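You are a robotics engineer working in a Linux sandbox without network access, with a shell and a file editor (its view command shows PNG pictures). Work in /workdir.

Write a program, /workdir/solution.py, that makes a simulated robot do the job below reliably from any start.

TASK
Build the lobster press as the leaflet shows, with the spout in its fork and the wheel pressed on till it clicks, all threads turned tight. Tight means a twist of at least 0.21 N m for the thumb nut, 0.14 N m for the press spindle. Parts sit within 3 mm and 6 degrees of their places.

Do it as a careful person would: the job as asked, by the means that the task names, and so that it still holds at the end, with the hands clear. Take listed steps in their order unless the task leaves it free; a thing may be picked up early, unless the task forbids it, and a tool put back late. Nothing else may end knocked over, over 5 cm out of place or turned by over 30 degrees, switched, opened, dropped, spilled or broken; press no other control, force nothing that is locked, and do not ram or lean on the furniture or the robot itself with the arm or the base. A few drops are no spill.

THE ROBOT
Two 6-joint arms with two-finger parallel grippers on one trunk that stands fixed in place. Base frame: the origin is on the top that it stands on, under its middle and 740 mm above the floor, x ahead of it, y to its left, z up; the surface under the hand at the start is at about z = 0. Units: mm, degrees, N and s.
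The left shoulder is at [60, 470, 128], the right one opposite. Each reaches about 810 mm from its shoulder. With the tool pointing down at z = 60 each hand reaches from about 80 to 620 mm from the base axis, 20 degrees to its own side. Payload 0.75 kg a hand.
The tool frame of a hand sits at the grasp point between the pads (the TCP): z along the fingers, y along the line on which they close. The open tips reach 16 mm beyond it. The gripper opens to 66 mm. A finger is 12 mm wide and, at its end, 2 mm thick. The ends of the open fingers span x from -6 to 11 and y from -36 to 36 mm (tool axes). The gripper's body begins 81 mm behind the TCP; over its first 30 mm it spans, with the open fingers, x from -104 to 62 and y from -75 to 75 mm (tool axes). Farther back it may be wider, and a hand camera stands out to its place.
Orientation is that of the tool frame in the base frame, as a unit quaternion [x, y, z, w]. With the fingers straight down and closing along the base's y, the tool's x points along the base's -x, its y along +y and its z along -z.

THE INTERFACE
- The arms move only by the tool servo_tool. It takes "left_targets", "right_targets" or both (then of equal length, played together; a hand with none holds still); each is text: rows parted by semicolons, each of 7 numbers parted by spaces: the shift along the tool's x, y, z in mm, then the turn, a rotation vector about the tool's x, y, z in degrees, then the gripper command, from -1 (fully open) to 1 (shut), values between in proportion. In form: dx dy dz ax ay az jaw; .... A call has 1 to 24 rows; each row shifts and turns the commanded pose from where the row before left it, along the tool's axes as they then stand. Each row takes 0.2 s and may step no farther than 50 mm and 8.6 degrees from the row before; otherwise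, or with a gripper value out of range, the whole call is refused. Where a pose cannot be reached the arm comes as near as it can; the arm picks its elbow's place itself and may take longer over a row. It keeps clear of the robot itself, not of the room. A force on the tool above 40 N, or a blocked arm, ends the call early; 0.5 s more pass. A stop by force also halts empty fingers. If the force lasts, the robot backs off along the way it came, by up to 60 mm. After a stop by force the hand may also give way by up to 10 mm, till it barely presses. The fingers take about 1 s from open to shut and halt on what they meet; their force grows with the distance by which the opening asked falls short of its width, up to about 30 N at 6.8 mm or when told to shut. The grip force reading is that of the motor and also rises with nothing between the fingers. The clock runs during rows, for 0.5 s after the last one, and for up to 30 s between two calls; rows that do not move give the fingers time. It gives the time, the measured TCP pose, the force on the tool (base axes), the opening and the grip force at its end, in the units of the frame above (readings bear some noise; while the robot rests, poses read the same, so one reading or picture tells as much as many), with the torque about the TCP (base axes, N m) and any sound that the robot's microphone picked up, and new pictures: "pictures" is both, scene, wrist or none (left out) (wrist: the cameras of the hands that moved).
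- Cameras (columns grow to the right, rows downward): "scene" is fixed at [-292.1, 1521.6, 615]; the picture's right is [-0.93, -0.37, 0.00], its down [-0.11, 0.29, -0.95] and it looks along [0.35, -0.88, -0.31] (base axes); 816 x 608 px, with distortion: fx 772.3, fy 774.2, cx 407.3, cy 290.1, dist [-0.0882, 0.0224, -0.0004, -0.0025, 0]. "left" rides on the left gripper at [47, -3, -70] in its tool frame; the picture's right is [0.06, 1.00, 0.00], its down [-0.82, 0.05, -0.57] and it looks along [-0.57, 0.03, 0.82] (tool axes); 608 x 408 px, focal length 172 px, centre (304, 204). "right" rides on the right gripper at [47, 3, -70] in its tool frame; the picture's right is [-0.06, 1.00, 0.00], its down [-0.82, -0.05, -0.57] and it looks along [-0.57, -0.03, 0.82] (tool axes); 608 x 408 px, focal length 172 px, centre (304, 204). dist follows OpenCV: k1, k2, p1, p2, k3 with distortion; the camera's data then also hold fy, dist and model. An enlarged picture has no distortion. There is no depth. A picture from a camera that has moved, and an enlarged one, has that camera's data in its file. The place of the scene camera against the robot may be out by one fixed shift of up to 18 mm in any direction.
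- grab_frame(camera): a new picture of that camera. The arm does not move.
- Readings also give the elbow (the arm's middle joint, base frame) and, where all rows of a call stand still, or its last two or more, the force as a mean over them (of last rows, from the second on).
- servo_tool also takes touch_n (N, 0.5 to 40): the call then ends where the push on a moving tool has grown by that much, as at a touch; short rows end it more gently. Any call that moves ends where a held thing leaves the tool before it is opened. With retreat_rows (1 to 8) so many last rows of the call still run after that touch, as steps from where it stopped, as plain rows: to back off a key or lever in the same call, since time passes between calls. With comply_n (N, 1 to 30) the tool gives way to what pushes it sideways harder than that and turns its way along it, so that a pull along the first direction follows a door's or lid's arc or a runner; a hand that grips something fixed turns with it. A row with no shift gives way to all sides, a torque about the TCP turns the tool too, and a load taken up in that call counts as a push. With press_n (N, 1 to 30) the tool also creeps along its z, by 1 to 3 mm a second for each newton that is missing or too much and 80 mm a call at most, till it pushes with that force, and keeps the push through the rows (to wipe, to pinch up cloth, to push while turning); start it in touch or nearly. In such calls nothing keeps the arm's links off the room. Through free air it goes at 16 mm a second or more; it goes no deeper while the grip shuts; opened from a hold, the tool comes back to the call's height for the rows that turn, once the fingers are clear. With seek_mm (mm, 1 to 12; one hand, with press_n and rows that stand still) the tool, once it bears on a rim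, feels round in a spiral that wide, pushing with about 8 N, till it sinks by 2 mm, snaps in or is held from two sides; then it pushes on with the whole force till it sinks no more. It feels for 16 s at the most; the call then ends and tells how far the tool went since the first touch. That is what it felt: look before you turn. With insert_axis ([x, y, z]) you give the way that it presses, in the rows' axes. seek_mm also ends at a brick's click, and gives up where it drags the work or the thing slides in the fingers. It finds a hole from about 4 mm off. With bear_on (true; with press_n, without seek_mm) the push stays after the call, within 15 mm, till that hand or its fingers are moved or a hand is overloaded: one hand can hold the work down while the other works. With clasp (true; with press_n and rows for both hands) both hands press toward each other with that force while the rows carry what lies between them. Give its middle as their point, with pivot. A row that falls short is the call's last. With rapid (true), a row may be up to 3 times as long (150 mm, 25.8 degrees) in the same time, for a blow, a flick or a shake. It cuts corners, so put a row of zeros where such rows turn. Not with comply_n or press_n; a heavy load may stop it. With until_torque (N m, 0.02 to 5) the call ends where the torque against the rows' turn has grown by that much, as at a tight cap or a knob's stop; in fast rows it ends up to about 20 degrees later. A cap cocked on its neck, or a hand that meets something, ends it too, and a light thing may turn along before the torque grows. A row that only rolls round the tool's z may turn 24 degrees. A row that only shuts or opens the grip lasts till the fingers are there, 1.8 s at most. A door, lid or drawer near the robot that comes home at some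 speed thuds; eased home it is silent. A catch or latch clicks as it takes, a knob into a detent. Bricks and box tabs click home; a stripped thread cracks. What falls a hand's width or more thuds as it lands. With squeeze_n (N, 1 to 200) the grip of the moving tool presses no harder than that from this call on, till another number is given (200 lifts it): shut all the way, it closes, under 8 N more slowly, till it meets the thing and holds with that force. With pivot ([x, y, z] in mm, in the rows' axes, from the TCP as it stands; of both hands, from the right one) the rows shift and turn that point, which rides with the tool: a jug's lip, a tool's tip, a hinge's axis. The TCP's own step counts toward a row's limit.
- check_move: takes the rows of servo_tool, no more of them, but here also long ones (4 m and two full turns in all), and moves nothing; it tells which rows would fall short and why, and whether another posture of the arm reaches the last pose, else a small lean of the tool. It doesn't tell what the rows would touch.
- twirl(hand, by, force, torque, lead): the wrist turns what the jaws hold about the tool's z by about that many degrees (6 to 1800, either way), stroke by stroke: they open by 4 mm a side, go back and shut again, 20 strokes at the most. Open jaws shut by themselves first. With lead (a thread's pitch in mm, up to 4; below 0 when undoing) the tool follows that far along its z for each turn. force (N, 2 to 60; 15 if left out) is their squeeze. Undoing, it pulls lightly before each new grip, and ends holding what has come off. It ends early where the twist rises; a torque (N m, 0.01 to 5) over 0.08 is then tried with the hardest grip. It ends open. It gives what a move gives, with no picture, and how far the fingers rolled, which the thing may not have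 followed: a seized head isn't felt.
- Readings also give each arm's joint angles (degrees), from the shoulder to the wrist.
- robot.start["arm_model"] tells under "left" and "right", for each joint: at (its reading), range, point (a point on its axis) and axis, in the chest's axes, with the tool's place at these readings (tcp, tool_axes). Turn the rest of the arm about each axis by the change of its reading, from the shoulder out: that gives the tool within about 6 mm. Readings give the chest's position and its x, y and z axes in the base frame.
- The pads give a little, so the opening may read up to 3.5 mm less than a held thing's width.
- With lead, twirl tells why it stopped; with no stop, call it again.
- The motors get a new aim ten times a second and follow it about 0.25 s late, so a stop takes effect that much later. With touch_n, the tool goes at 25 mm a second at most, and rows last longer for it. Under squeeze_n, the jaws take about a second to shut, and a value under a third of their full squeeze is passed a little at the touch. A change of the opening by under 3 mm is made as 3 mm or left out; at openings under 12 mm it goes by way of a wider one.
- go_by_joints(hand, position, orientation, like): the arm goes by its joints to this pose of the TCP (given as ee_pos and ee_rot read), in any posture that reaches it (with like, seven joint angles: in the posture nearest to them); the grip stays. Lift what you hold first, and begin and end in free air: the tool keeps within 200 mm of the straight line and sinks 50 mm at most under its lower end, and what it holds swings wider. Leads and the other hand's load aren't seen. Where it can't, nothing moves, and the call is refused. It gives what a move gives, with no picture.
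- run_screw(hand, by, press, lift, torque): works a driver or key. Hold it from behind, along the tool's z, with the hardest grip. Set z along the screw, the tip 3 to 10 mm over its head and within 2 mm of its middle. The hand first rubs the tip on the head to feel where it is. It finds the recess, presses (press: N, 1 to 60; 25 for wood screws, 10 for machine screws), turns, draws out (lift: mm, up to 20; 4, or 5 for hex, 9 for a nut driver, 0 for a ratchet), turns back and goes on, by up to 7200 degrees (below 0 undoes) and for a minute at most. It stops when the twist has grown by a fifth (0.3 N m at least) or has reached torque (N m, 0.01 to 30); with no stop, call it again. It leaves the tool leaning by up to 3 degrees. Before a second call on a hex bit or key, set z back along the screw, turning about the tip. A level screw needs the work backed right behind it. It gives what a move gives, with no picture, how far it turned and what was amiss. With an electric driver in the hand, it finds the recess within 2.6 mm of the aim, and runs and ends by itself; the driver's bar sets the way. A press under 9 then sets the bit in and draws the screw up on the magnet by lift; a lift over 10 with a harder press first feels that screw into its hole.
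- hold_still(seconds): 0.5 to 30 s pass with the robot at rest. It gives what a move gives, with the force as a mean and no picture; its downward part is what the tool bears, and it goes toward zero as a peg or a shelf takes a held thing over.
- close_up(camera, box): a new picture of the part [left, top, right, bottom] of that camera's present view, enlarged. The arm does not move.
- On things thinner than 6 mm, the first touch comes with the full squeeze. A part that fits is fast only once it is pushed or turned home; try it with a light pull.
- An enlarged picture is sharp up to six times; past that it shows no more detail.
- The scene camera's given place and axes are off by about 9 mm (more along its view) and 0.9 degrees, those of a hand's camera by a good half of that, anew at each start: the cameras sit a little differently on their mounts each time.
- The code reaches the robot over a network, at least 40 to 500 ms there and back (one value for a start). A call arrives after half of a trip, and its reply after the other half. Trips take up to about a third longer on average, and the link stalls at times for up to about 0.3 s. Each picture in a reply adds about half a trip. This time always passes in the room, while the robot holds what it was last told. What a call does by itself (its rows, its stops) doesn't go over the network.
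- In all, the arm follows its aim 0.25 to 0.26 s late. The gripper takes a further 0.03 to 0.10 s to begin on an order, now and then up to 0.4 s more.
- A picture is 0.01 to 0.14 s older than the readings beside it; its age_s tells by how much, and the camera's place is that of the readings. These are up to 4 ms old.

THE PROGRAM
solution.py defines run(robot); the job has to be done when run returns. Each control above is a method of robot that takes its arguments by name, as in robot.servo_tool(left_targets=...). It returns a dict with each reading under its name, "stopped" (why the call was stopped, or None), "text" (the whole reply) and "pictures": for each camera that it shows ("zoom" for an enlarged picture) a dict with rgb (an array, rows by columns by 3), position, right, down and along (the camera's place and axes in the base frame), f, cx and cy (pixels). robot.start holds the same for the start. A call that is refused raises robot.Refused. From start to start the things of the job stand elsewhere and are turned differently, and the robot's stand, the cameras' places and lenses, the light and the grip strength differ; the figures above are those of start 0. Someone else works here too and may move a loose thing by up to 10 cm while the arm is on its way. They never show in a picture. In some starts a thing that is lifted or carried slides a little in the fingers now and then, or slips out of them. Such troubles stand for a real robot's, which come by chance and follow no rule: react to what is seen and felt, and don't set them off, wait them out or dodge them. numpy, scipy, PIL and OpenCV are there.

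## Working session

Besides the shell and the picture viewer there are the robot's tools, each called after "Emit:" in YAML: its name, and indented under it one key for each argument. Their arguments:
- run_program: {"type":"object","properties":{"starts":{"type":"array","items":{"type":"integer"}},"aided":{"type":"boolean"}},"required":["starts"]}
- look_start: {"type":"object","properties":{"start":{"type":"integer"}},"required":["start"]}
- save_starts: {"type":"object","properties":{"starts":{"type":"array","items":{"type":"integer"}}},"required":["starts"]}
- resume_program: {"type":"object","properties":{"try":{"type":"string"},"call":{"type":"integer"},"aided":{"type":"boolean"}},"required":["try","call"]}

Start 0 reads:
time: 0.0
left_ee_pos: [305.8, 177.2, 261.0]
left_ee_rot: [0.002, 1.0, 0.006, -0.005]
left_contact_force: [-0.4, -0.2, -0.3]
left_wrist_torque: [-0.01, -0.01, 0.0]
left_gripper_width: 66.0
left_grip_force: 0.0
left_joint angles: [50.0, 5.6, 0.0, 76.8, 0.0, 98.6, 49.7]
left_elbow: [117.0, 402.0, 421.0]
right_ee_pos: [334.8, -110.1, 256.6]
right_ee_rot: [-0.003, 1.0, -0.006, -0.004]
right_contact_force: [-0.1, 0.2, -0.2]
right_wrist_torque: [0.0, 0.03, -0.03]
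right_gripper_width: 66.0
right_grip_force: 0.0
right_joint angles: [52.6, 21.3, 0.0, 55.2, 0.0, 104.4, 52.2]
right_elbow: [160.0, -340.1, 385.9]
chest position: [-0.1, -0.2, 127.9]
chest axes: [[1.0, -0.0002, 0.0], [0.0002, 1.0, 0.0], [0.0, 0.0, 1.0]]
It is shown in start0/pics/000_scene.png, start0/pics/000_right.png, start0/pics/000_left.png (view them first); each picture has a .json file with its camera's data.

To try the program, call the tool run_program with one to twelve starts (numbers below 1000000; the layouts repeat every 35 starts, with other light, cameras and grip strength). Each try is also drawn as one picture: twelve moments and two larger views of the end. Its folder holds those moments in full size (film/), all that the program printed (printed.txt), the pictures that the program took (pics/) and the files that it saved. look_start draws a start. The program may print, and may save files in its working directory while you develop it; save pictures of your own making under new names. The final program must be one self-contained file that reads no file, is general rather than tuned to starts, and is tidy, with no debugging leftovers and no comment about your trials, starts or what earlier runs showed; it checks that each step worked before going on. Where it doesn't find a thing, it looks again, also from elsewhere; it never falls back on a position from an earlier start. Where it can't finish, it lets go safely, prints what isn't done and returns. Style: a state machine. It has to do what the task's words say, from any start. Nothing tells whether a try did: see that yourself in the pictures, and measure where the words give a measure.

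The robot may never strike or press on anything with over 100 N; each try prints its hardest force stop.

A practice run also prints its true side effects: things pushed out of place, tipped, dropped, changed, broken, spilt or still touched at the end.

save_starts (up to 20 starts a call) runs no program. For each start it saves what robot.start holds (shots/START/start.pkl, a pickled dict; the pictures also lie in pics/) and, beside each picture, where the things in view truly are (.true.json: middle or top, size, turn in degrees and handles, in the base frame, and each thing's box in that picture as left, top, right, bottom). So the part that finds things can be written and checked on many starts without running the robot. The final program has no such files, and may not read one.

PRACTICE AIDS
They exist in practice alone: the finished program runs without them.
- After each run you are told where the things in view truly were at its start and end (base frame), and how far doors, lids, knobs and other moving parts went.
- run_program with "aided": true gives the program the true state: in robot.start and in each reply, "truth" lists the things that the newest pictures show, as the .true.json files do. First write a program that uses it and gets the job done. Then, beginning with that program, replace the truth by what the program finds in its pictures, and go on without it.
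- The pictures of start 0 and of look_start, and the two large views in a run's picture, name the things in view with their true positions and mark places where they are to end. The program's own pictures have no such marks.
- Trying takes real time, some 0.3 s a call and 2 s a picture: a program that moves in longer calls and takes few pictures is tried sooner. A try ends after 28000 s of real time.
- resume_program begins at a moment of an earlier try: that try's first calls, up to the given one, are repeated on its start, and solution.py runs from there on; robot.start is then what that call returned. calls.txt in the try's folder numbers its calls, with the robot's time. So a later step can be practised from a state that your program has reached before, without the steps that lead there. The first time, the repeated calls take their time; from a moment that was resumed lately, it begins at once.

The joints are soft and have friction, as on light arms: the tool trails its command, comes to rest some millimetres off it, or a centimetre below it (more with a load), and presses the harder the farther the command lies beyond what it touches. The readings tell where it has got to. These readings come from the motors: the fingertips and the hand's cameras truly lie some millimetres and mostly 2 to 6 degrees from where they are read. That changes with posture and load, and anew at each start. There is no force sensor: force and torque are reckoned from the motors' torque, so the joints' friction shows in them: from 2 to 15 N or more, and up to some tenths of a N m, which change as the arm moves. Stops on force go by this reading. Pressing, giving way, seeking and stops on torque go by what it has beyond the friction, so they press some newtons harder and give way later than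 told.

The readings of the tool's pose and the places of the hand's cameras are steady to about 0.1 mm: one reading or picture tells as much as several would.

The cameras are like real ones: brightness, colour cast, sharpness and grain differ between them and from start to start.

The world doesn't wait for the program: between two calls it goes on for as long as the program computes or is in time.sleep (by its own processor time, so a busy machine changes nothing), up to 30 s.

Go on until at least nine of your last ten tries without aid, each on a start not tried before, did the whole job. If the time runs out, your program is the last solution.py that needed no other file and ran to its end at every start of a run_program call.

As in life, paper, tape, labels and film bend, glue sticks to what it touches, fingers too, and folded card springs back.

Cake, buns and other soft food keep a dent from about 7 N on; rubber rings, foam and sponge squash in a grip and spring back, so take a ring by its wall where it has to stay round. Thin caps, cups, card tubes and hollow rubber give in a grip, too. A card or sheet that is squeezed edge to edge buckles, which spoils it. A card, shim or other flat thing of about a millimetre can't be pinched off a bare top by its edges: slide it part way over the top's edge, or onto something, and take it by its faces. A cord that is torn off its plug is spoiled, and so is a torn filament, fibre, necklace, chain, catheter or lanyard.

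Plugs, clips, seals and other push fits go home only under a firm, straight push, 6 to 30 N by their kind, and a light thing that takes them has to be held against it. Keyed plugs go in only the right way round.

```bash
cd /workdir; ls -laR . | head -50; cat start0/pics/*.json; nproc; free -g; python3 -V; pip list 2>/dev/null
```

```text
.:
total 16
drwxr-xr-x  4 agent agent 4096 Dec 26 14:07 .
drwxr-xr-x 22 root  root  4096 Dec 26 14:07 ..
drwxr-xr-x  2 agent agent 4096 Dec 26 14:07 pics
drwxr-xr-x  3 agent agent 4096 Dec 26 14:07 start0

./pics:
total 8
drwxr-xr-x 2 agent agent 4096 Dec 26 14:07 .
drwxr-xr-x 4 agent agent 4096 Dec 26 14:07 ..

./start0:
total 12
drwxr-xr-x 3 agent agent 4096 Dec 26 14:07 .
drwxr-xr-x 4 agent agent 4096 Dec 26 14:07 ..
drwxr-xr-x 2 agent agent 4096 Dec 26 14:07 pics

./start0/pics:
total 1316
drwxr-xr-x 2 agent agent   4096 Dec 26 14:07 .
drwxr-xr-x 3 agent agent   4096 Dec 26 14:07 ..
-rw-r--r-- 1 agent agent    194 Jan  1  1970 000_left.json
-rw-r--r-- 1 agent agent 361417 Jan  1  1970 000_left.png
-rw-r--r-- 1 agent agent    197 Jan  1  1970 000_right.json
-rw-r--r-- 1 agent agent 328655 Jan  1  1970 000_right.png
-rw-r--r-- 1 agent agent    278 Jan  1  1970 000_scene.json
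-rw-r--r-- 1 agent agent 630178 Jan  1  1970 000_scene.png
{"position": [259.2, 174.3, 331.0], "right": [-0.0551, 0.9984, 0.0136], "down": [0.823, 0.0376, 0.5667], "along": [0.5653, 0.0424, -0.8238], "f": 171.9, "cx": 304.0, "cy": 204.0, "age_s": 0.041}{"position": [288.2, -107.3, 326.6], "right": [0.055, 0.9984, -0.0126], "down": [0.8223, -0.0381, 0.5678], "along": [0.5663, -0.0415, -0.8231], "f": 171.9, "cx": 304.0, "cy": 204.0, "age_s": 0.043}{"position": [-292.1, 1521.6, 615.0], "right": [-0.9303, -0.3668, 0.0], "down": [-0.1145, 0.2903, -0.9501], "along": [0.3485, -0.8838, -0.3121], "f": 772.3, "cx": 407.3, "cy": 290.1, "fy": 774.2, "dist": [-0.0882, 0.0224, -0.0004, -0.0025, 0], "model": "radial", "age_s": 0.103}2
               total        used        free      shared  buff/cache   available
Mem:               3           0           3           0           0           3
Swap:              0           0           0
Python 3.13.15
```

View /workdir/start0/pics/000_scene.png

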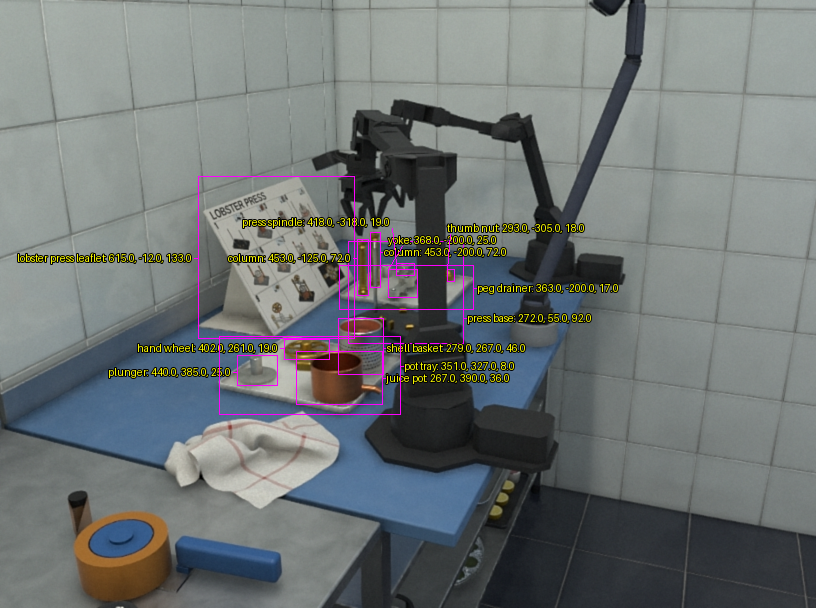

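View /workdir/start0/pics/000_right.png

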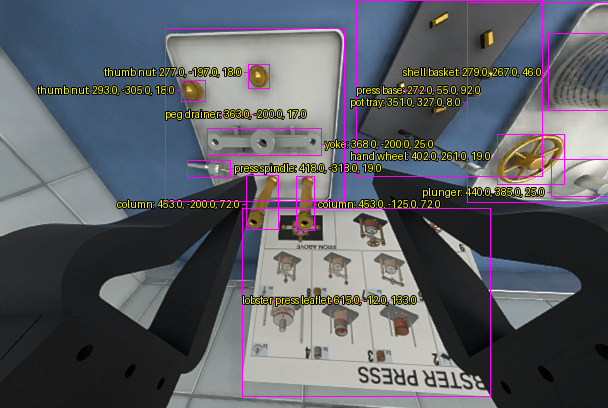

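View /workdir/start0/pics/000_left.png

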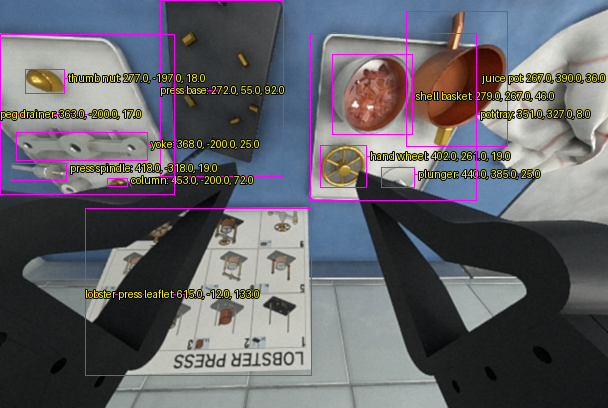

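Emit:
save_starts:
  starts: [0,1,2,3,4,5,6,7,8,9,10,11,12,13,14,15,16,17,18,19]

```text
shots/0: start.pkl, pics/000_scene.true.json, pics/000_right.true.json, pics/000_left.true.json
shots/1: start.pkl, pics/000_scene.true.json, pics/000_right.true.json, pics/000_left.true.json
shots/2: start.pkl, pics/000_scene.true.json, pics/000_right.true.json, pics/000_left.true.json
shots/3: start.pkl, pics/000_scene.true.json, pics/000_right.true.json, pics/000_left.true.json
shots/4: start.pkl, pics/000_scene.true.json, pics/000_right.true.json, pics/000_left.true.json
shots/5: start.pkl, pics/000_scene.true.json, pics/000_right.true.json, pics/000_left.true.json
shots/6: start.pkl, pics/000_scene.true.json, pics/000_right.true.json, pics/000_left.true.json
shots/7: start.pkl, pics/000_scene.true.json, pics/000_right.true.json, pics/000_left.true.json
shots/8: start.pkl, pics/000_scene.true.json, pics/000_right.true.json, pics/000_left.true.json
shots/9: start.pkl, pics/000_scene.true.json, pics/000_right.true.json, pics/000_left.true.json
shots/10: start.pkl, pics/000_scene.true.json, pics/000_right.true.json, pics/000_left.true.json
shots/11: start.pkl, pics/000_scene.true.json, pics/000_right.true.json, pics/000_left.true.json
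shots/12: start.pkl, pics/000_scene.true.json, pics/000_right.true.json, pics/000_left.true.json
shots/13: start.pkl, pics/000_scene.true.json, pics/000_right.true.json, pics/000_left.true.json
shots/14: start.pkl, pics/000_scene.true.json, pics/000_right.true.json, pics/000_left.true.json
shots/15: start.pkl, pics/000_scene.true.json, pics/000_right.true.json, pics/000_left.true.json
shots/16: start.pkl, pics/000_scene.true.json, pics/000_right.true.json, pics/000_left.true.json
shots/17: start.pkl, pics/000_scene.true.json, pics/000_right.true.json, pics/000_left.true.json
shots/18: start.pkl, pics/000_scene.true.json, pics/000_right.true.json, pics/000_left.true.json
shots/19: start.pkl, pics/000_scene.true.json, pics/000_right.true.json, pics/000_left.true.json
```

```bash
cd /workdir; ls -R shots | head -30; cat shots/0/pics/*true.json | head -c 12000; python3 -c "
import numpy, scipy, cv2, PIL; print(numpy.__version__, scipy.__version__, cv2.__version__, PIL.__version__)"
```

```text
shots:
0
1
10
11
12
13
14
15
16
17
18
19
2
3
4
5
6
7
8
9

shots/0:
pics
start.pkl

shots/0/pics:
000_left.json
000_left.png
000_left.true.json
{"time_s": 0.0, "things": [{"name": "press base", "centre": [272.0, 55.0, 92.0], "size": [220.0, 132.0, 184.0], "yaw": 161.0, "tilt": 0, "foot_top_z": [0.0, 184.0], "box": [160, 0, 283, 176]}, {"name": "juice pot", "centre": [267.0, 390.0, 36.0], "size": [92.0, 156.0, 62.0], "yaw": -80.0, "tilt": 1, "foot_top_z": [4.0, 68.0], "box": [406, 11, 507, 146]}, {"name": "shell basket", "centre": [279.0, 267.0, 46.0], "size": [83.0, 83.0, 84.0], "yaw": -91.0, "tilt": 0, "foot_top_z": [4.0, 88.0], "box": [332, 54, 412, 134]}, {"name": "plunger", "centre": [440.0, 385.0, 25.0], "size": [74.0, 74.0, 42.0], "yaw": -91.0, "tilt": 0, "foot_top_z": [4.0, 46.0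], "box": [381, 167, 414, 187]}, {"name": "column", "centre": [453.0, -125.0, 72.0], "size": [25.0, 25.0, 135.0], "yaw": -90.0, "tilt": 0, "foot_top_z": [4.0, 139.0]}, {"name": "column", "centre": [453.0, -200.0, 72.0], "size": [25.0, 25.0, 135.0], "yaw": -90.0, "tilt": 0, "foot_top_z": [4.0, 139.0], "box": [107, 178, 127, 186]}, {"name": "yoke", "centre": [368.0, -200.0, 25.0], "size": [198.0, 38.0, 22.0], "yaw": -90.0, "tilt": 0, "foot_top_z": [14.0, 36.0], "box": [16, 132, 147, 160]}, {"name": "thumb nut", "centre": [293.0, -305.0, 18.0], "size": [28.0, 27.0, 28.0], "yaw": -49.0, "tilt": 0, "foot_top_z": [4.0, 32.0]}, {"name": "thumb nut", "centre": [277.0, -197.0, 18.0], "size": [28.0, 27.0, 28.0], "yaw": 88.0, "tilt": 0, "foot_top_z": [4.0, 32.0], "box": [25, 69, 64, 93]}, {"name": "press spindle", "centre": [418.0, -318.0, 19.0], "size": [30.0, 30.0, 80.0], "yaw": -100.0, "tilt": 90, "foot_top_z": [4.0, 34.0], "box": [11, 163, 66, 180]}, {"name": "hand wheel", "centre": [402.0, 261.0, 19.0], "size": [93.0, 93.0, 30.0], "yaw": -174.0, "tilt": 0, "foot_top_z": [4.0, 34.0], "box": [320, 145, 366, 187]}, {"name": "peg drainer", "centre": [363.0, -200.0, 17.0], "size": [250.0, 270.0, 34.0], "yaw": -90.0, "tilt": 0, "foot_top_z": [0.0, 34.0], "box": [0, 34, 174, 194]}, {"name": "pot tray", "centre": [351.0, 327.0, 8.0], "size": [250.0, 270.0, 16.0], "yaw": -91.0, "tilt": 0, "foot_top_z": [0.0, 16.0], "box": [310, 33, 476, 200]}, {"name": "lobster press leaflet", "centre": [615.0, -12.0, 133.0], "size": [420.0, 193.0, 265.0], "yaw": -89.0, "tilt": 0, "foot_top_z": [0.0, 265.0], "box": [85, 208, 311, 375]}]}{"time_s": 0.0, "things": [{"name": "press base", "centre": [272.0, 55.0, 92.0], "size": [220.0, 132.0, 184.0], "yaw": 161.0, "tilt": 0, "foot_top_z": [0.0, 184.0], "box":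 [356, 0, 542, 176]}, {"name": "juice pot", "centre": [267.0, 390.0, 36.0], "size": [92.0, 156.0, 62.0], "yaw": -80.0, "tilt": 1, "foot_top_z": [4.0, 68.0]}, {"name": "shell basket", "centre": [279.0, 267.0, 46.0], "size": [83.0, 83.0, 84.0], "yaw": -91.0, "tilt": 0, "foot_top_z": [4.0, 88.0], "box": [548, 33, 608, 110]}, {"name": "plunger", "centre": [440.0, 385.0, 25.0], "size": [74.0, 74.0, 42.0], "yaw": -91.0, "tilt": 0, "foot_top_z": [4.0, 46.0], "box": [551, 159, 608, 196]}, {"name": "column", "centre": [453.0, -125.0, 72.0], "size": [25.0, 25.0, 135.0], "yaw": -90.0, "tilt": 0, "foot_top_z": [4.0, 139.0], "box": [296, 176, 314, 230]}, {"name": "column", "centre": [453.0, -200.0, 72.0], "size": [25.0, 25.0, 135.0], "yaw": -90.0, "tilt": 0, "foot_top_z": [4.0, 139.0], "box": [246, 175, 278, 229]}, {"name": "yoke", "centre": [368.0, -200.0, 25.0], "size": [198.0, 38.0, 22.0], "yaw": -90.0, "tilt": 0, "foot_top_z": [14.0, 36.0], "box": [207, 128, 321, 155]}, {"name": "thumb nut", "centre": [293.0, -305.0, 18.0], "size": [28.0, 27.0, 28.0], "yaw": -49.0, "tilt": 0, "foot_top_z": [4.0, 32.0], "box": [181, 80, 205, 101]}, {"name": "thumb nut", "centre": [277.0, -197.0, 18.0], "size": [28.0, 27.0, 28.0], "yaw": 88.0, "tilt": 0, "foot_top_z": [4.0, 32.0], "box": [248, 64, 269, 88]}, {"name": "press spindle", "centre": [418.0, -318.0, 19.0], "size": [30.0, 30.0, 80.0], "yaw": -100.0, "tilt": 90, "foot_top_z": [4.0, 34.0], "box": [187, 160, 230, 177]}, {"name": "hand wheel", "centre": [402.0, 261.0, 19.0], "size": [93.0, 93.0, 30.0], "yaw": -174.0, "tilt": 0, "foot_top_z": [4.0, 34.0], "box": [497, 134, 564, 184]}, {"name": "peg drainer", "centre": [363.0, -200.0, 17.0], "size": [250.0, 270.0, 34.0], "yaw": -90.0, "tilt": 0, "foot_top_z": [0.0, 34.0], "box": [165, 28, 344, 201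]}, {"name": "pot tray", "centre": [351.0, 327.0, 8.0], "size": [250.0, 270.0, 16.0], "yaw": -91.0, "tilt": 0, "foot_top_z": [0.0, 16.0], "box": [467, 2, 608, 202]}, {"name": "lobster press leaflet", "centre": [615.0, -12.0, 133.0], "size": [420.0, 193.0, 265.0], "yaw": -89.0, "tilt": 0, "foot_top_z": [0.0, 265.0], "box": [242, 208, 490, 396]}]}{"time_s": 0.0, "things": [{"name": "press base", "centre": [272.0, 55.0, 92.0], "size": [220.0, 132.0, 184.0], "yaw": 161.0, "tilt": 0, "foot_top_z": [0.0, 184.0], "box": [348, 241, 463, 343]}, {"name": "juice pot", "centre": [267.0, 390.0, 36.0], "size": [92.0, 156.0, 62.0], "yaw": -80.0, "tilt": 1, "foot_top_z": [4.0, 68.0], "box": [296, 351, 382, 404]}, {"name": "shell basket", "centre": [279.0, 267.0, 46.0], "size": [83.0, 83.0, 84.0], "yaw": -91.0, "tilt": 0, "foot_top_z": [4.0, 88.0], "box": [338, 318, 383, 374]}, {"name": "plunger", "centre": [440.0, 385.0, 25.0], "size": [74.0, 74.0, 42.0], "yaw": -91.0, "tilt": 0, "foot_top_z": [4.0, 46.0], "box": [237, 355, 277, 385]}, {"name": "column", "centre": [453.0, -125.0, 72.0], "size": [25.0, 25.0, 135.0], "yaw": -90.0, "tilt": 0, "foot_top_z": [4.0, 139.0], "box": [357, 239, 368, 295]}, {"name": "column", "centre": [453.0, -200.0, 72.0], "size": [25.0, 25.0, 135.0], "yaw": -90.0, "tilt": 0, "foot_top_z": [4.0, 139.0], "box": [370, 232, 380, 287]}, {"name": "yoke", "centre": [368.0, -200.0, 25.0], "size": [198.0, 38.0, 22.0], "yaw": -90.0, "tilt": 0, "foot_top_z": [14.0, 36.0], "box": [388, 269, 417, 297]}, {"name": "thumb nut", "centre": [293.0, -305.0, 18.0], "size": [28.0, 27.0, 28.0], "yaw": -49.0, "tilt": 0, "foot_top_z": [4.0, 32.0], "box": [447, 269, 454, 281]}, {"name": "thumb nut", "centre": [277.0, -197.0, 18.0], "size": [28.0, 27.0, 28.0], "yaw": 88.0, "tilt": 0, "foot_top_z":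 [4.0, 32.0]}, {"name": "press spindle", "centre": [418.0, -318.0, 19.0], "size": [30.0, 30.0, 80.0], "yaw": -100.0, "tilt": 90, "foot_top_z": [4.0, 34.0], "box": [396, 263, 414, 275]}, {"name": "hand wheel", "centre": [402.0, 261.0, 19.0], "size": [93.0, 93.0, 30.0], "yaw": -174.0, "tilt": 0, "foot_top_z": [4.0, 34.0], "box": [284, 339, 329, 359]}, {"name": "peg drainer", "centre": [363.0, -200.0, 17.0], "size": [250.0, 270.0, 34.0], "yaw": -90.0, "tilt": 0, "foot_top_z": [0.0, 34.0], "box": [339, 265, 473, 309]}, {"name": "pot tray", "centre": [351.0, 327.0, 8.0], "size": [250.0, 270.0, 16.0], "yaw": -91.0, "tilt": 0, "foot_top_z": [0.0, 16.0], "box": [219, 336, 400, 414]}, {"name": "lobster press leaflet", "centre": [615.0, -12.0, 133.0], "size": [420.0, 193.0, 265.0], "yaw": -89.0, "tilt": 0, "foot_top_z": [0.0, 265.0], "box": [198, 176, 354, 338]}]}2.3.5 1.16.1 4.12.0 12.3.0
```

```bash
cd /workdir; cat > /tmp/a.py <<'E'
import pickle, json
s=pickle.load(open('shots/0/start.pkl','rb'))
for k,v in s.items():
    if k=='pictures':
        for c,p in v.items(): print(c,{a:(b.shape if hasattr(b,'shape') else b) for a,b in p.items()})
    else: print(repr(k),v)
for i in range(20):
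    t=json.load(open(f'shots/{i}/pics/000_scene.true.json'))
    print(i,' | '.join(f"{x['name'][-7:]} {x['centre'][0]:.0f},{x['centre'][1]:.0f} y{x['yaw']:.0f}" for x in t['things']))
E
python3 /tmp/a.py
```

```text
'stopped' None
'text' time: 0.0
left_ee_pos: [305.8, 177.2, 261.0]
left_ee_rot: [0.002, 1.0, 0.006, -0.005]
left_contact_force: [-0.4, -0.2, -0.3]
left_wrist_torque: [-0.01, -0.01, 0.0]
left_gripper_width: 66.0
left_grip_force: 0.0
left_joint angles: [50.0, 5.6, 0.0, 76.8, 0.0, 98.6, 49.7]
left_elbow: [117.0, 402.0, 421.0]
right_ee_pos: [334.8, -110.1, 256.6]
right_ee_rot: [-0.003, 1.0, -0.006, -0.004]
right_contact_force: [-0.1, 0.2, -0.2]
right_wrist_torque: [0.0, 0.03, -0.03]
right_gripper_width: 66.0
right_grip_force: 0.0
right_joint angles: [52.6, 21.3, 0.0, 55.2, 0.0, 104.4, 52.2]
right_elbow: [160.0, -340.1, 385.9]
chest position: [-0.1, -0.2, 127.9]
chest axes: [[1.0, -0.0002, 0.0], [0.0002, 1.0, 0.0], [0.0, 0.0, 1.0]]
'time' 0.0
'left_ee_pos' [305.8, 177.2, 261.0]
'left_ee_rot' [0.002, 1.0, 0.006, -0.005]
'left_contact_force' [-0.4, -0.2, -0.3]
'left_wrist_torque' [-0.01, -0.01, 0.0]
'left_gripper_width' 66.0
'left_grip_force' 0.0
'left_joint angles' [50.0, 5.6, 0.0, 76.8, 0.0, 98.6, 49.7]
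'left_elbow' [117.0, 402.0, 421.0]
'right_ee_pos' [334.8, -110.1, 256.6]
'right_ee_rot' [-0.003, 1.0, -0.006, -0.004]
'right_contact_force' [-0.1, 0.2, -0.2]
'right_wrist_torque' [0.0, 0.03, -0.03]
'right_gripper_width' 66.0
'right_grip_force' 0.0
'right_joint angles' [52.6, 21.3, 0.0, 55.2, 0.0, 104.4, 52.2]
'right_elbow' [160.0, -340.1, 385.9]
'chest position' [-0.1, -0.2, 127.9]
'chest axes' [[1.0, -0.0002, 0.0], [0.0002, 1.0, 0.0], [0.0, 0.0, 1.0]]
scene {'position': (3,), 'right': (3,), 'down': (3,), 'along': (3,), 'f': 772.3, 'cx': 407.3, 'cy': 290.1, 'fy': 774.2, 'dist': (5,), 'model': 'radial', 'age_s': 0.103, 'rgb': (608, 816, 3)}
right {'position': (3,), 'right': (3,), 'down': (3,), 'along': (3,), 'f': 171.9, 'cx': 304.0, 'cy': 204.0, 'age_s': 0.043, 'rgb': (408, 608, 3)}
left {'position': (3,), 'right': (3,), 'down': (3,), 'along': (3,), 'f': 171.9, 'cx': 304.0, 'cy': 204.0, 'age_s': 0.041, 'rgb': (408, 608, 3)}
'arm_model' {'left': {'at': [49.99, 5.55, 0.0, 76.81, 0.04, 98.62, 49.74], 'range': [[-175.0, 175.0], [-104.0, 70.0], [0.0, 0.0], [2.0, 178.0], [-175.0, 175.0], [-105.0, 126.0], [-175.0, 175.0]], 'point': [[60.0, 470.0, -48.0], [60.0, 470.0, 0.0], [60.0, 470.0, 0.0], [116.8, 402.4, 292.9], [244.2, 250.5, 319.4], [307.9, 174.6, 332.7], [306.7, 176.0, 228.0]], 'axis': [[0.0, 0.0, -1.0], [0.7659, 0.6429, 0.0], [0.0, 0.0, 0.0], [0.7659, 0.6429, 0.0], [-0.6372, 0.7592, -0.1328], [0.766, 0.6428, -0.0007], [0.0116, -0.0127, 0.9999]], 'slides': [False, False, False, False, False, False, False], 'tcp': [305.7, 177.2, 133.0], 'tool_axes': [[-0.9999, 0.0036, 0.0108], [0.0037, 0.9999, 0.0127], [-0.0108, 0.0127, -0.9999]]}, 'right': {'at': [52.6, 21.25, 0.0, 55.23, 0.04, 104.43, 52.24], 'range': [[-175.0, 175.0], [-104.0, 70.0], [0.0, 0.0], [2.0, 178.0], [-175.0, 175.0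], [-105.0, 126.0], [-175.0, 175.0]], 'point': [[60.0, -470.0, -48.0], [60.0, -470.0, 0.0], [60.0, -470.0, 0.0], [159.7, -339.5, 258.1], [277.8, -185.0, 304.8], [336.9, -107.8, 328.2], [335.8, -109.1, 223.4]], 'axis': [[0.0, 0.0, 1.0], [-0.7945, 0.6073, 0.0], [0.0, 0.0, 0.0], [-0.7945, 0.6073, 0.0], [0.5905, 0.7724, 0.2337], [-0.7945, 0.6072, 0.0006], [-0.0102, -0.0123, -0.9999]], 'slides': [False, False, False, False, False, False, False], 'tcp': [334.9, -110.2, 128.5], 'tool_axes': [[-0.9999, -0.0056, 0.0095], [-0.0058, 0.9999, -0.0122], [-0.0094, -0.0123, -0.9999]]}}
0 ss base 272,55 y161 | ice pot 267,390 y-80 |  basket 279,267 y-91 | plunger 440,385 y-91 | column 453,-125 y-90 | column 453,-200 y-90 | yoke 368,-200 y-90 | umb nut 293,-305 y-49 | umb nut 277,-197 y88 | spindle 418,-318 y-100 | d wheel 402,261 y-174 | drainer 363,-200 y-90 | ot tray 351,327 y-91 | leaflet 615,-12 y-89
1 ss base 254,79 y-26 | ice pot 325,395 y-90 |  basket 283,276 y-18 | plunger 451,400 y-90 | column 452,-110 y-93 | column 448,-184 y-93 | yoke 363,-181 y-93 | umb nut 299,-169 y-168 | umb nut 312,-87 y153 | spindle 282,-322 y-90 | d wheel 437,257 y14 | drainer 358,-180 y-93 | ot tray 363,340 y-90 | leaflet 619,37 y-91
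2 ss base 355,94 y-166 | ice pot 322,388 y-89 |  basket 282,260 y124 | plunger 447,396 y-89 | column 453,-125 y-90 | column 453,-200 y-90 | yoke 371,-263 y112 | umb nut 337,-128 y-5 | umb nut 246,-305 y93 | spindle 453,-275 y-90 | d wheel 460,260 y-89 | drainer 363,-200 y-90 | ot tray 361,334 y-89 | leaflet 613,-17 y-90
3 ss base 346,79 y-99 | ice pot 325,395 y-90 |  basket 309,277 y36 | plunger 451,400 y-90 | column 448,-135 y-92 | column 446,-210 y-92 | yoke 361,-208 y-92 | umb nut 239,-138 y-148 | umb nut 302,-295 y144 | spindle 292,-111 y-18 | d wheel 431,282 y-90 | drainer 356,-208 y-92 | ot tray 363,340 y-90 | leaflet 631,101 y-90
4 ss base 249,70 y-110 | ice pot 325,395 y-90 |  basket 293,278 y-90 | plunger 451,400 y-90 | column 448,-132 y-92 | column 446,-207 y-92 | yoke 361,-204 y-92 | umb nut 543,-179 y68 | umb nut 239,-231 y-71 | spindle 314,-108 y-90 | d wheel 431,282 y-90 | drainer 356,-204 y-92 | ot tray 363,340 y-90 | leaflet 627,91 y-90
5 ss base 308,120 y-1 | ice pot 325,395 y-90 |  basket 293,278 y-90 | plunger 451,400 y-90 | column 456,-117 y-89 | column 457,-192 y-89 | yoke 354,-78 y68 | umb nut 214,-188 y51 | umb nut 293,-277 y171 | spindle 491,-242 y-63 | d wheel 431,282 y-90 | drainer 368,-194 y-89 | ot tray 363,340 y-90 | leaflet 623,130 y-91
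6 ss base 285,77 y-93 | ice pot 325,395 y-90 |  basket 293,278 y-90 | plunger 451,400 y-90 | column 453,-125 y-90 | column 453,-200 y-90 | yoke 279,-90 y11 | umb nut 286,-188 y-13 | umb nut 331,-284 y-72 | spindle 479,-332 y-118 | d wheel 431,282 y-90 | drainer 363,-200 y-90 | ot tray 363,340 y-90 | leaflet 620,0 y-92
7 ss base 273,43 y-179 | ice pot 294,329 y-80 |  basket 283,208 y-80 | plunger 417,356 y-80 | column 453,-125 y-90 | column 453,-200 y-90 | yoke 373,-328 y108 | umb nut 308,-158 y-171 | umb nut 246,-167 y-167 | spindle 281,-302 y17 | d wheel 418,236 y-80 | drainer 363,-200 y-90 | ot tray 341,282 y-80 | leaflet 631,12 y-91
8 ss base 248,65 y-96 | ice pot 303,381 y-89 |  basket 272,264 y-89 | plunger 428,387 y-89 | column 453,-132 y-90 | column 453,-207 y-90 | yoke 368,-206 y-90 | umb nut 404,-62 y73 | umb nut 271,-158 y72 | spindle 332,-339 y-58 | d wheel 395,260 y115 | drainer 363,-207 y-90 | ot tray 341,327 y-89 | leaflet 614,69 y-90
9 ss base 356,52 y171 | ice pot 302,369 y-90 |  basket 271,252 y-90 | plunger 433,398 y94 | column 454,-116 y-87 | column 457,-191 y-87 | yoke 373,-196 y-87 | umb nut 253,-182 y60 | umb nut 305,-198 y96 | spindle 477,-255 y-172 | d wheel 427,235 y148 | drainer 368,-196 y-87 | ot tray 341,315 y-90 | leaflet 627,72 y-89
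10 ss base 266,97 y-12 | ice pot 316,392 y-86 |  basket 291,273 y-86 | plunger 441,404 y-86 | column 453,-125 y-90 | column 453,-200 y-90 | yoke 321,-194 y3 | umb nut 318,-101 y-104 | umb nut 311,-284 y-59 | spindle 645,-249 y0 | d wheel 460,203 y7 | drainer 363,-200 y-90 | ot tray 357,339 y-86 | leaflet 632,105 y-89
11 ss base 333,65 y-137 | ice pot 325,395 y-90 |  basket 281,263 y-37 | plunger 451,400 y-90 | column 450,-125 y-89 | column 452,-200 y-89 | yoke 367,-202 y-89 | umb nut 313,-131 y-61 | umb nut 301,-284 y-135 | spindle 461,-248 y174 | d wheel 451,281 y-172 | drainer 362,-202 y-89 | ot tray 363,340 y-90 | leaflet 622,65 y-89
12 ss base 264,85 y-157 | ice pot 312,389 y-88 |  basket 284,270 y-88 | plunger 438,398 y-88 | column 451,-103 y-91 | column 450,-178 y-91 | yoke 394,-317 y143 | umb nut 300,-74 y14 | umb nut 250,-265 y99 | spindle 491,-42 y-27 | d wheel 422,279 y-88 | drainer 360,-177 y-91 | ot tray 352,335 y-88 | leaflet 623,70 y-90 | er tray 243,-275 y-90 | ker lid 158,-275 y-90
13 ss base 357,52 y-26 | ice pot 313,367 y-84 |  basket 293,248 y-84 | plunger 438,385 y-84 | column 453,-125 y-90 | column 453,-200 y-90 | yoke 369,-285 y-83 | umb nut 289,-282 y-33 | umb nut 214,-213 y47 | spindle 307,-116 y-37 | d wheel 430,241 y-70 | drainer 363,-200 y-90 | leaflet 616,80 y-90 | ot tray 356,316 y-84
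14 ss base 288,79 y-88 | ice pot 325,395 y-90 |  basket 293,278 y-90 | plunger 451,400 y-90 | column 453,-125 y-90 | column 453,-200 y-90 | yoke 402,-221 y89 | umb nut 245,-125 y-9 | umb nut 264,-203 y-91 | spindle 501,-341 y-43 | d wheel 440,243 y117 | drainer 363,-200 y-90 | ot tray 363,340 y-90 | leaflet 624,67 y-91
15 ss base 301,87 y19 | ice pot 325,395 y-90 |  basket 299,261 y48 | plunger 451,400 y-90 | column 449,-120 y-91 | column 447,-195 y-91 | yoke 356,-227 y76 | umb nut 253,-191 y-28 | umb nut 324,-92 y-1 | spindle 275,-133 y54 | d wheel 431,282 y-90 | drainer 357,-193 y-91 | ot tray 363,340 y-90 | leaflet 620,3 y-89
16 ss base 367,55 y-162 | ice pot 323,390 y-88 |  basket 295,272 y-88 | plunger 449,399 y-88 | column 464,-124 y-91 | column 463,-199 y-91 | yoke 378,-198 y-91 | umb nut 272,-178 y82 | umb nut 297,-290 y131 | spindle 261,-235 y-85 | d wheel 444,244 y-111 | drainer 373,-198 y-91 | ot tray 363,336 y-88 | leaflet 631,65 y-91
17 ss base 361,64 y-154 | ice pot 312,378 y-86 |  basket 276,241 y100 | plunger 437,392 y-86 | column 453,-125 y-90 | column 453,-200 y-90 | yoke 368,-200 y-90 | umb nut 304,-200 y-166 | umb nut 250,-265 y-112 | spindle 299,-128 y-99 | d wheel 426,273 y-86 | drainer 363,-200 y-90 | ot tray 354,326 y-86 | leaflet 619,153 y-89
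18 ss base 340,80 y-17 | ice pot 309,392 y-87 |  basket 283,273 y-87 | plunger 435,403 y-87 | column 453,-125 y-90 | column 453,-200 y-90 | yoke 368,-200 y-90 | umb nut 303,-93 y-56 | umb nut 301,-295 y17 | spindle 467,-347 y-109 | d wheel 404,271 y123 | drainer 363,-200 y-90 | ot tray 350,339 y-87 | leaflet 624,81 y-91
19 ss base 370,83 y169 | ice pot 295,391 y-90 |  basket 263,274 y-90 | plunger 421,396 y-90 | column 453,-125 y-90 | column 453,-200 y-90 | yoke 368,-200 y-90 | umb nut 282,-190 y0 | umb nut 299,-339 y74 | spindle 396,-65 y74 | d wheel 401,278 y-90 | drainer 363,-200 y-90 | ot tray 333,336 y-90 | leaflet 621,85 y-91
```

Emit:
save_starts:
  starts: [20,21,22,23,24,25,26,27,28,29,30,31,32,33,34]

```text
shots/20: start.pkl, pics/000_scene.true.json, pics/000_right.true.json, pics/000_left.true.json
shots/21: start.pkl, pics/000_scene.true.json, pics/000_right.true.json, pics/000_left.true.json
shots/22: start.pkl, pics/000_scene.true.json, pics/000_right.true.json, pics/000_left.true.json
shots/23: start.pkl, pics/000_scene.true.json, pics/000_right.true.json, pics/000_left.true.json
shots/24: start.pkl, pics/000_scene.true.json, pics/000_right.true.json, pics/000_left.true.json
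shots/25: start.pkl, pics/000_scene.true.json, pics/000_right.true.json, pics/000_left.true.json
shots/26: start.pkl, pics/000_scene.true.json, pics/000_right.true.json, pics/000_left.true.json
shots/27: start.pkl, pics/000_scene.true.json, pics/000_right.true.json, pics/000_left.true.json
shots/28: start.pkl, pics/000_scene.true.json, pics/000_right.true.json, pics/000_left.true.json
shots/29: start.pkl, pics/000_scene.true.json, pics/000_right.true.json, pics/000_left.true.json
shots/30: start.pkl, pics/000_scene.true.json, pics/000_right.true.json, pics/000_left.true.json
shots/31: start.pkl, pics/000_scene.true.json, pics/000_right.true.json, pics/000_left.true.json
shots/32: start.pkl, pics/000_scene.true.json, pics/000_right.true.json, pics/000_left.true.json
shots/33: start.pkl, pics/000_scene.true.json, pics/000_right.true.json, pics/000_left.true.json
shots/34: start.pkl, pics/000_scene.true.json, pics/000_right.true.json, pics/000_left.true.json
```

```bash
cd /workdir; mkdir -p v; cat > /tmp/a.py <<'E'
import pickle, json
for i in range(20,35):
    t=json.load(open(f'shots/{i}/pics/000_scene.true.json'))
    print(i,' | '.join(f"{x['name'][-7:]} {x['centre'][0]:.0f},{x['centre'][1]:.0f} y{x['yaw']:.0f}" for x in t['things']))
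for i in range(35):
    t=json.load(open(f'shots/{i}/pics/000_scene.true.json'))
    print(i,' | '.join(f"{x['name'][-5:]} {x['foot_top_z'][0]:.0f}-{x['foot_top_z'][1]:.0f} t{x['tilt']:.0f}" for x in t['things'][:11]))
E
python3 /tmp/a.py
cat > solution.py <<'E'
def run(robot):
    robot.close_up(camera="right", box=[235,200,500,400])
    robot.close_up(camera="left", box=[80,200,320,380])
    robot.close_up(camera="scene", box=[190,170,360,340])
    robot.close_up(camera="right", box=[160,30,350,230])
    robot.close_up(camera="left", box=[300,0,520,210])
    robot.close_up(camera="left", box=[140,0,300,180])
    robot.close_up(camera="scene", box=[200,300,420,420])
    robot.close_up(camera="scene", box=[320,210,490,350])
E
```

```text
20 ss base 336,70 y28 | ice pot 312,391 y-89 |  basket 311,256 y91 | plunger 438,398 y-89 | column 451,-131 y-91 | column 449,-206 y-91 | yoke 364,-204 y-91 | umb nut 291,-113 y-71 | umb nut 473,-265 y-101 | spindle 258,-121 y45 | d wheel 420,280 y-89 | drainer 359,-204 y-91 | ot tray 351,337 y-89 | leaflet 628,131 y-89
21 ss base 368,37 y-170 | ice pot 324,391 y-89 |  basket 294,274 y-89 | plunger 449,399 y-89 | column 456,-117 y-89 | column 457,-192 y-89 | yoke 372,-193 y-89 | umb nut 301,-293 y-158 | umb nut 274,-188 y25 | spindle 309,-99 y-19 | d wheel 434,265 y-119 | drainer 367,-193 y-89 | ot tray 362,338 y-89 | leaflet 627,87 y-88
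22 ss base 361,54 y24 | ice pot 321,389 y-86 |  basket 298,270 y-86 | plunger 446,403 y-86 | column 456,-131 y-89 | column 457,-206 y-89 | yoke 382,-326 y-93 | umb nut 309,-185 y-67 | umb nut 304,-272 y145 | spindle 486,-291 y145 | d wheel 435,284 y-86 | drainer 367,-207 y-89 | leaflet 629,45 y-92 | ot tray 363,337 y-86
23 ss base 272,77 y36 | ice pot 298,399 y-91 |  basket 278,279 y-105 | plunger 424,402 y-91 | column 453,-125 y-90 | column 453,-200 y-90 | yoke 295,-109 y-2 | umb nut 430,-59 y-12 | umb nut 487,-340 y176 | spindle 287,-294 y36 | d wheel 403,285 y-91 | drainer 363,-200 y-90 | ot tray 335,344 y-91 | leaflet 623,70 y-90
24 ss base 240,67 y-160 | ice pot 316,395 y-93 |  basket 262,262 y-6 | plunger 442,393 y-93 | column 446,-112 y-90 | column 447,-187 y-90 | yoke 382,-196 y101 | umb nut 286,-296 y-44 | umb nut 308,-178 y-174 | spindle 450,-52 y81 | d wheel 416,277 y-93 | ot tray 351,338 y-93 | drainer 357,-187 y-90 | leaflet 623,-7 y-87
25 ss base 340,69 y-179 | ice pot 269,365 y-104 |  basket 263,255 y-98 | plunger 438,352 y-98 | column 453,-125 y-90 | column 453,-200 y-90 | yoke 368,-200 y-90 | umb nut 316,-134 y-29 | umb nut 275,-294 y142 | spindle 505,-305 y35 | d wheel 401,239 y-98 | drainer 363,-200 y-90 | ot tray 342,306 y-98 | leaflet 617,26 y-89
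26 ss base 342,60 y168 | ice pot 301,371 y-87 |  basket 276,253 y-87 | plunger 427,383 y-87 | column 456,-103 y-88 | column 459,-178 y-88 | yoke 385,-319 y53 | umb nut 352,-75 y13 | umb nut 260,-287 y-2 | spindle 209,-157 y179 | d wheel 413,265 y-87 | drainer 369,-181 y-88 | ot tray 342,319 y-87 | leaflet 624,93 y-89
27 ss base 295,56 y-93 | ice pot 302,376 y-84 |  basket 289,249 y-43 | plunger 427,395 y-84 | column 450,-131 y-90 | column 450,-206 y-90 | yoke 379,-178 y97 | umb nut 243,-172 y-90 | umb nut 268,-276 y175 | spindle 291,-104 y-163 | d wheel 426,255 y-117 | drainer 360,-205 y-90 | ot tray 346,326 y-84 | leaflet 613,53 y-91
28 ss base 346,58 y-10 | ice pot 305,380 y-85 |  basket 284,260 y-85 | plunger 429,397 y-85 | column 454,-107 y-89 | column 455,-182 y-89 | yoke 370,-183 y-89 | umb nut 257,-130 y139 | umb nut 310,-217 y33 | spindle 409,-365 y103 | d wheel 421,277 y-85 | drainer 365,-183 y-89 | ot tray 348,329 y-85 | leaflet 628,94 y-88
29 ss base 240,74 y-41 | ice pot 325,395 y-90 |  basket 307,273 y38 | plunger 451,400 y-90 | column 453,-125 y-90 | column 453,-200 y-90 | yoke 368,-200 y-90 | umb nut 467,-308 y150 | umb nut 297,-230 y-151 | spindle 438,-246 y15 | d wheel 458,279 y90 | drainer 363,-200 y-90 | ot tray 363,340 y-90 | leaflet 628,106 y-89
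30 ss base 270,48 y-161 | ice pot 325,395 y-90 |  basket 317,278 y105 | plunger 451,400 y-90 | column 309,-115 y-1 | column 384,-116 y-1 | yoke 391,-330 y-105 | umb nut 285,-293 y159 | umb nut 216,-213 y41 | spindle 488,-83 y84 | d wheel 448,250 y-90 | drainer 382,-206 y-1 | leaflet 623,70 y-90 | ot tray 363,340 y-90
31 ss base 320,32 y2 | ice pot 325,395 y-90 |  basket 293,278 y-90 | plunger 451,400 y-90 | column 447,-120 y-87 | column 451,-195 y-87 | yoke 331,-194 y-91 | umb nut 244,-172 y132 | umb nut 250,-252 y-45 | spindle 387,-337 y-67 | d wheel 445,201 y123 | drainer 361,-200 y-87 | leaflet 623,70 y-90 | ot tray 363,340 y-90
32 ss base 324,66 y155 | ice pot 316,387 y-86 |  basket 291,268 y-86 | plunger 441,400 y-86 | column 453,-125 y-90 | column 453,-200 y-90 | yoke 354,-254 y102 | umb nut 304,-98 y-177 | umb nut 283,-190 y-21 | spindle 478,-296 y84 | d wheel 403,286 y-88 | ot tray 357,334 y-86 | drainer 363,-200 y-90 | leaflet 626,55 y-88
33 ss base 247,68 y18 | ice pot 325,395 y-90 |  basket 293,278 y-90 | plunger 451,400 y-90 | column 453,-125 y-90 | column 453,-200 y-90 | yoke 409,-76 y-177 | umb nut 279,-121 y9 | umb nut 422,-298 y-123 | spindle 528,-319 y-3 | d wheel 442,249 y-142 | drainer 363,-200 y-90 | ot tray 363,340 y-90 | leaflet 632,76 y-91
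34 ss base 235,63 y28 | ice pot 320,397 y-90 |  basket 287,280 y-90 | plunger 446,401 y-90 | column 453,-125 y-90 | column 453,-200 y-90 | yoke 368,-200 y-90 | umb nut 246,-127 y165 | umb nut 278,-281 y47 | spindle 504,-314 y-39 | d wheel 425,283 y-90 | drainer 363,-200 y-90 | ot tray 357,342 y-90 | leaflet 616,31 y-88
0  base 0-184 t0 | e pot 4-68 t1 | asket 4-88 t0 | unger 4-46 t0 | olumn 4-139 t0 | olumn 4-139 t0 | yoke 14-36 t0 | b nut 4-32 t0 | b nut 4-32 t0 | indle 4-34 t90 | wheel 4-34 t0
1  base 0-184 t0 | e pot 4-66 t0 | asket 4-88 t0 | unger 4-46 t0 | olumn 4-139 t0 | olumn 4-139 t0 | yoke 14-36 t0 | b nut 4-32 t0 | b nut 4-32 t0 | indle -1-34 t94 | wheel 4-34 t0
2  base 0-184 t0 | e pot 4-66 t0 | asket 4-88 t0 | unger 4-46 t0 | olumn 4-139 t0 | olumn 4-139 t0 | yoke 12-38 t1 | b nut 4-32 t0 | b nut 4-32 t0 | indle 4-84 t0 | wheel 3-36 t2
3  base 0-184 t0 | e pot 4-66 t0 | asket 4-88 t0 | unger 4-46 t0 | olumn 4-139 t0 | olumn 4-139 t0 | yoke 14-36 t0 | b nut 4-32 t0 | b nut 4-32 t0 | indle 4-34 t90 | wheel 4-34 t0
4  base 0-184 t0 | e pot 4-66 t0 | asket 4-88 t0 | unger 4-46 t0 | olumn 4-139 t0 | olumn 4-139 t0 | yoke 14-36 t0 | b nut 0-28 t0 | b nut 4-32 t0 | indle 4-34 t90 | wheel 4-34 t0
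5  base 0-184 t0 | e pot 4-66 t0 | asket 4-88 t0 | unger 4-46 t0 | olumn 4-139 t0 | olumn 4-139 t0 | yoke 3-44 t5 | b nut 0-28 t0 | b nut 4-32 t0 | indle 4-34 t90 | wheel 4-34 t0
6  base 0-184 t0 | e pot 4-66 t0 | asket 4-88 t0 | unger 4-46 t0 | olumn 4-139 t0 | olumn 4-139 t0 | yoke 13-35 t0 | b nut 4-32 t0 | b nut 4-32 t0 | indle -2-36 t95 | wheel 4-34 t0
7  base 0-184 t0 | e pot 4-66 t0 | asket 4-88 t0 | unger 4-46 t0 | olumn 4-139 t0 | olumn 4-139 t0 | yoke -1-48 t8 | b nut 4-32 t0 | b nut 4-32 t0 | indle 1-36 t90 | wheel 4-34 t0
8  base 0-184 t0 | e pot 4-66 t0 | asket 4-88 t0 | unger 4-46 t0 | olumn 4-139 t0 | olumn 4-139 t0 | yoke 14-36 t0 | b nut 0-28 t0 | b nut 4-32 t0 | indle -2-36 t95 | wheel 4-34 t0
9  base 0-184 t0 | e pot 4-66 t0 | asket 4-88 t0 | unger 4-46 t0 | olumn 4-139 t0 | olumn 4-139 t0 | yoke 14-36 t0 | b nut 4-32 t0 | b nut 4-32 t0 | indle -2-40 t90 | wheel 4-34 t0
10  base 0-184 t0 | e pot 4-66 t0 | asket 4-88 t0 | unger 4-46 t0 | olumn 4-139 t0 | olumn 4-139 t0 | yoke 4-35 t3 | b nut 4-32 t0 | b nut 4-32 t0 | indle -5-35 t90 | wheel -5-37 t7
11  base 0-184 t0 | e pot 4-66 t0 | asket 4-88 t0 | unger 4-46 t0 | olumn 4-139 t0 | olumn 4-139 t0 | yoke 14-36 t0 | b nut 4-32 t0 | b nut 4-32 t0 | indle 4-34 t90 | wheel 3-36 t1
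12  base 0-184 t0 | e pot 4-66 t0 | asket 4-88 t0 | unger 4-46 t0 | olumn 4-139 t0 | olumn 4-139 t0 | yoke -2-45 t10 | b nut 4-32 t0 | b nut 4-32 t0 | indle 0-30 t90 | wheel 4-34 t0
13  base 0-184 t0 | e pot 4-66 t0 | asket 4-88 t0 | unger 4-46 t0 | olumn 4-139 t0 | olumn 4-139 t0 | yoke 12-37 t1 | b nut 4-32 t0 | b nut 0-28 t0 | indle 4-34 t90 | wheel 4-34 t0
14  base 0-184 t0 | e pot 4-66 t0 | asket 4-88 t0 | unger 4-46 t0 | olumn 4-139 t0 | olumn 4-139 t0 | yoke 4-26 t0 | b nut 4-32 t0 | b nut 4-32 t0 | indle -3-32 t90 | wheel 2-38 t3
15  base 0-184 t0 | e pot 4-66 t0 | asket 4-88 t0 | unger 4-46 t0 | olumn 4-139 t0 | olumn 4-139 t0 | yoke 14-36 t0 | b nut 4-32 t0 | b nut 4-32 t0 | indle 4-34 t90 | wheel 4-34 t0
16  base 0-184 t0 | e pot 4-66 t0 | asket 4-88 t0 | unger 4-46 t0 | olumn 4-139 t0 | olumn 4-139 t0 | yoke 14-36 t0 | b nut 4-32 t0 | b nut 4-32 t0 | indle 4-34 t90 | wheel 2-38 t3
17  base 0-184 t0 | e pot 4-66 t0 | asket 4-88 t0 | unger 4-46 t0 | olumn 4-139 t0 | olumn 4-139 t0 | yoke 14-36 t0 | b nut 4-32 t0 | b nut 4-32 t0 | indle 4-34 t90 | wheel 4-34 t0
18  base 0-184 t0 | e pot 4-66 t0 | asket 4-88 t0 | unger 4-46 t0 | olumn 4-139 t0 | olumn 4-139 t0 | yoke 14-36 t0 | b nut 4-32 t0 | b nut 4-32 t0 | indle -4-34 t90 | wheel 4-34 t0
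19  base 0-184 t0 | e pot 4-66 t0 | asket 4-88 t0 | unger 4-46 t0 | olumn 4-139 t0 | olumn 4-139 t0 | yoke 14-36 t0 | b nut 4-32 t0 | b nut 0-28 t0 | indle -2-36 t95 | wheel 4-34 t0
20  base 0-184 t0 | e pot 4-66 t0 | asket 4-88 t0 | unger 4-46 t0 | olumn 4-139 t0 | olumn 4-139 t0 | yoke 14-36 t0 | b nut 4-32 t0 | b nut 4-32 t0 | indle -2-40 t90 | wheel 4-34 t0
21  base 0-184 t0 | e pot 4-66 t0 | asket 4-88 t0 | unger 4-46 t0 | olumn 4-139 t0 | olumn 4-139 t0 | yoke 14-36 t0 | b nut 4-32 t0 | b nut 4-32 t0 | indle 4-34 t90 | wheel 4-34 t0
22  base 0-184 t0 | e pot 4-66 t0 | asket 4-88 t0 | unger 4-46 t0 | olumn 4-139 t0 | olumn 4-139 t0 | yoke 12-36 t1 | b nut 4-32 t0 | b nut 4-32 t0 | indle 1-36 t90 | wheel 4-34 t0
23  base 0-184 t0 | e pot 4-66 t0 | asket 4-88 t0 | unger 4-46 t0 | olumn 4-139 t0 | olumn 4-139 t0 | yoke 4-37 t3 | b nut 0-28 t0 | b nut 0-28 t0 | indle 4-34 t90 | wheel 4-34 t0
24  base 0-184 t0 | e pot 4-66 t0 | asket 4-88 t0 | unger 4-46 t0 | olumn 4-139 t0 | olumn 4-139 t0 | yoke 14-36 t0 | b nut 4-32 t0 | b nut 4-32 t0 | indle -2-36 t95 | wheel 4-34 t0
25  base 0-184 t0 | e pot 3-68 t1 | asket 4-88 t0 | unger 4-46 t0 | olumn 4-139 t0 | olumn 4-139 t0 | yoke 14-36 t0 | b nut 4-32 t0 | b nut 4-32 t0 | indle -5-39 t95 | wheel 4-34 t0
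26  base 0-184 t0 | e pot 4-66 t0 | asket 4-88 t0 | unger 4-46 t0 | olumn 4-139 t0 | olumn 4-139 t0 | yoke -1-46 t8 | b nut 4-32 t0 | b nut 4-32 t0 | indle -1-34 t94 | wheel 4-34 t0
27  base 0-184 t0 | e pot 4-66 t0 | asket 4-88 t0 | unger 4-46 t0 | olumn 4-139 t0 | olumn 4-139 t0 | yoke 14-36 t0 | b nut 4-32 t0 | b nut 4-32 t0 | indle 4-34 t90 | wheel 4-34 t0
28  base 0-184 t0 | e pot 4-66 t0 | asket 4-88 t0 | unger 4-46 t0 | olumn 4-139 t0 | olumn 4-139 t0 | yoke 14-36 t0 | b nut 4-32 t0 | b nut 4-32 t0 | indle 0-30 t90 | wheel 4-34 t0
29  base 0-184 t0 | e pot 4-66 t0 | asket 4-88 t0 | unger 4-46 t0 | olumn 4-139 t0 | olumn 4-139 t0 | yoke 14-36 t0 | b nut 4-32 t0 | b nut 4-32 t0 | indle 4-34 t90 | wheel 4-34 t0
30  base 0-184 t0 | e pot 4-66 t0 | asket 4-88 t0 | unger 4-46 t0 | olumn 4-139 t0 | olumn 4-139 t0 | yoke 4-43 t5 | b nut 4-32 t0 | b nut 0-28 t0 | indle 4-34 t90 | wheel 3-37 t2
31  base 0-184 t0 | e pot 4-66 t0 | asket 4-88 t0 | unger 4-46 t0 | olumn 4-139 t0 | olumn 4-139 t0 | yoke 2-40 t20 | b nut 4-32 t0 | b nut 4-32 t0 | indle -7-39 t93 | wheel -7-40 t8
32  base 0-184 t0 | e pot 4-66 t0 | asket 4-88 t0 | unger 4-46 t0 | olumn 4-139 t0 | olumn 4-139 t0 | yoke 13-37 t1 | b nut 4-32 t0 | b nut 4-32 t0 | indle 4-34 t90 | wheel 4-34 t0
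33  base 0-184 t0 | e pot 4-66 t0 | asket 4-88 t0 | unger 4-46 t0 | olumn 4-139 t0 | olumn 4-139 t0 | yoke 13-35 t0 | b nut 4-32 t0 | b nut 4-32 t0 | indle -3-32 t90 | wheel 2-37 t2
34  base 0-184 t0 | e pot 4-66 t0 | asket 4-88 t0 | unger 4-46 t0 | olumn 4-139 t0 | olumn 4-139 t0 | yoke 14-36 t0 | b nut 4-32 t0 | b nut 4-32 t0 | indle -2-36 t95 | wheel 4-34 t0
```

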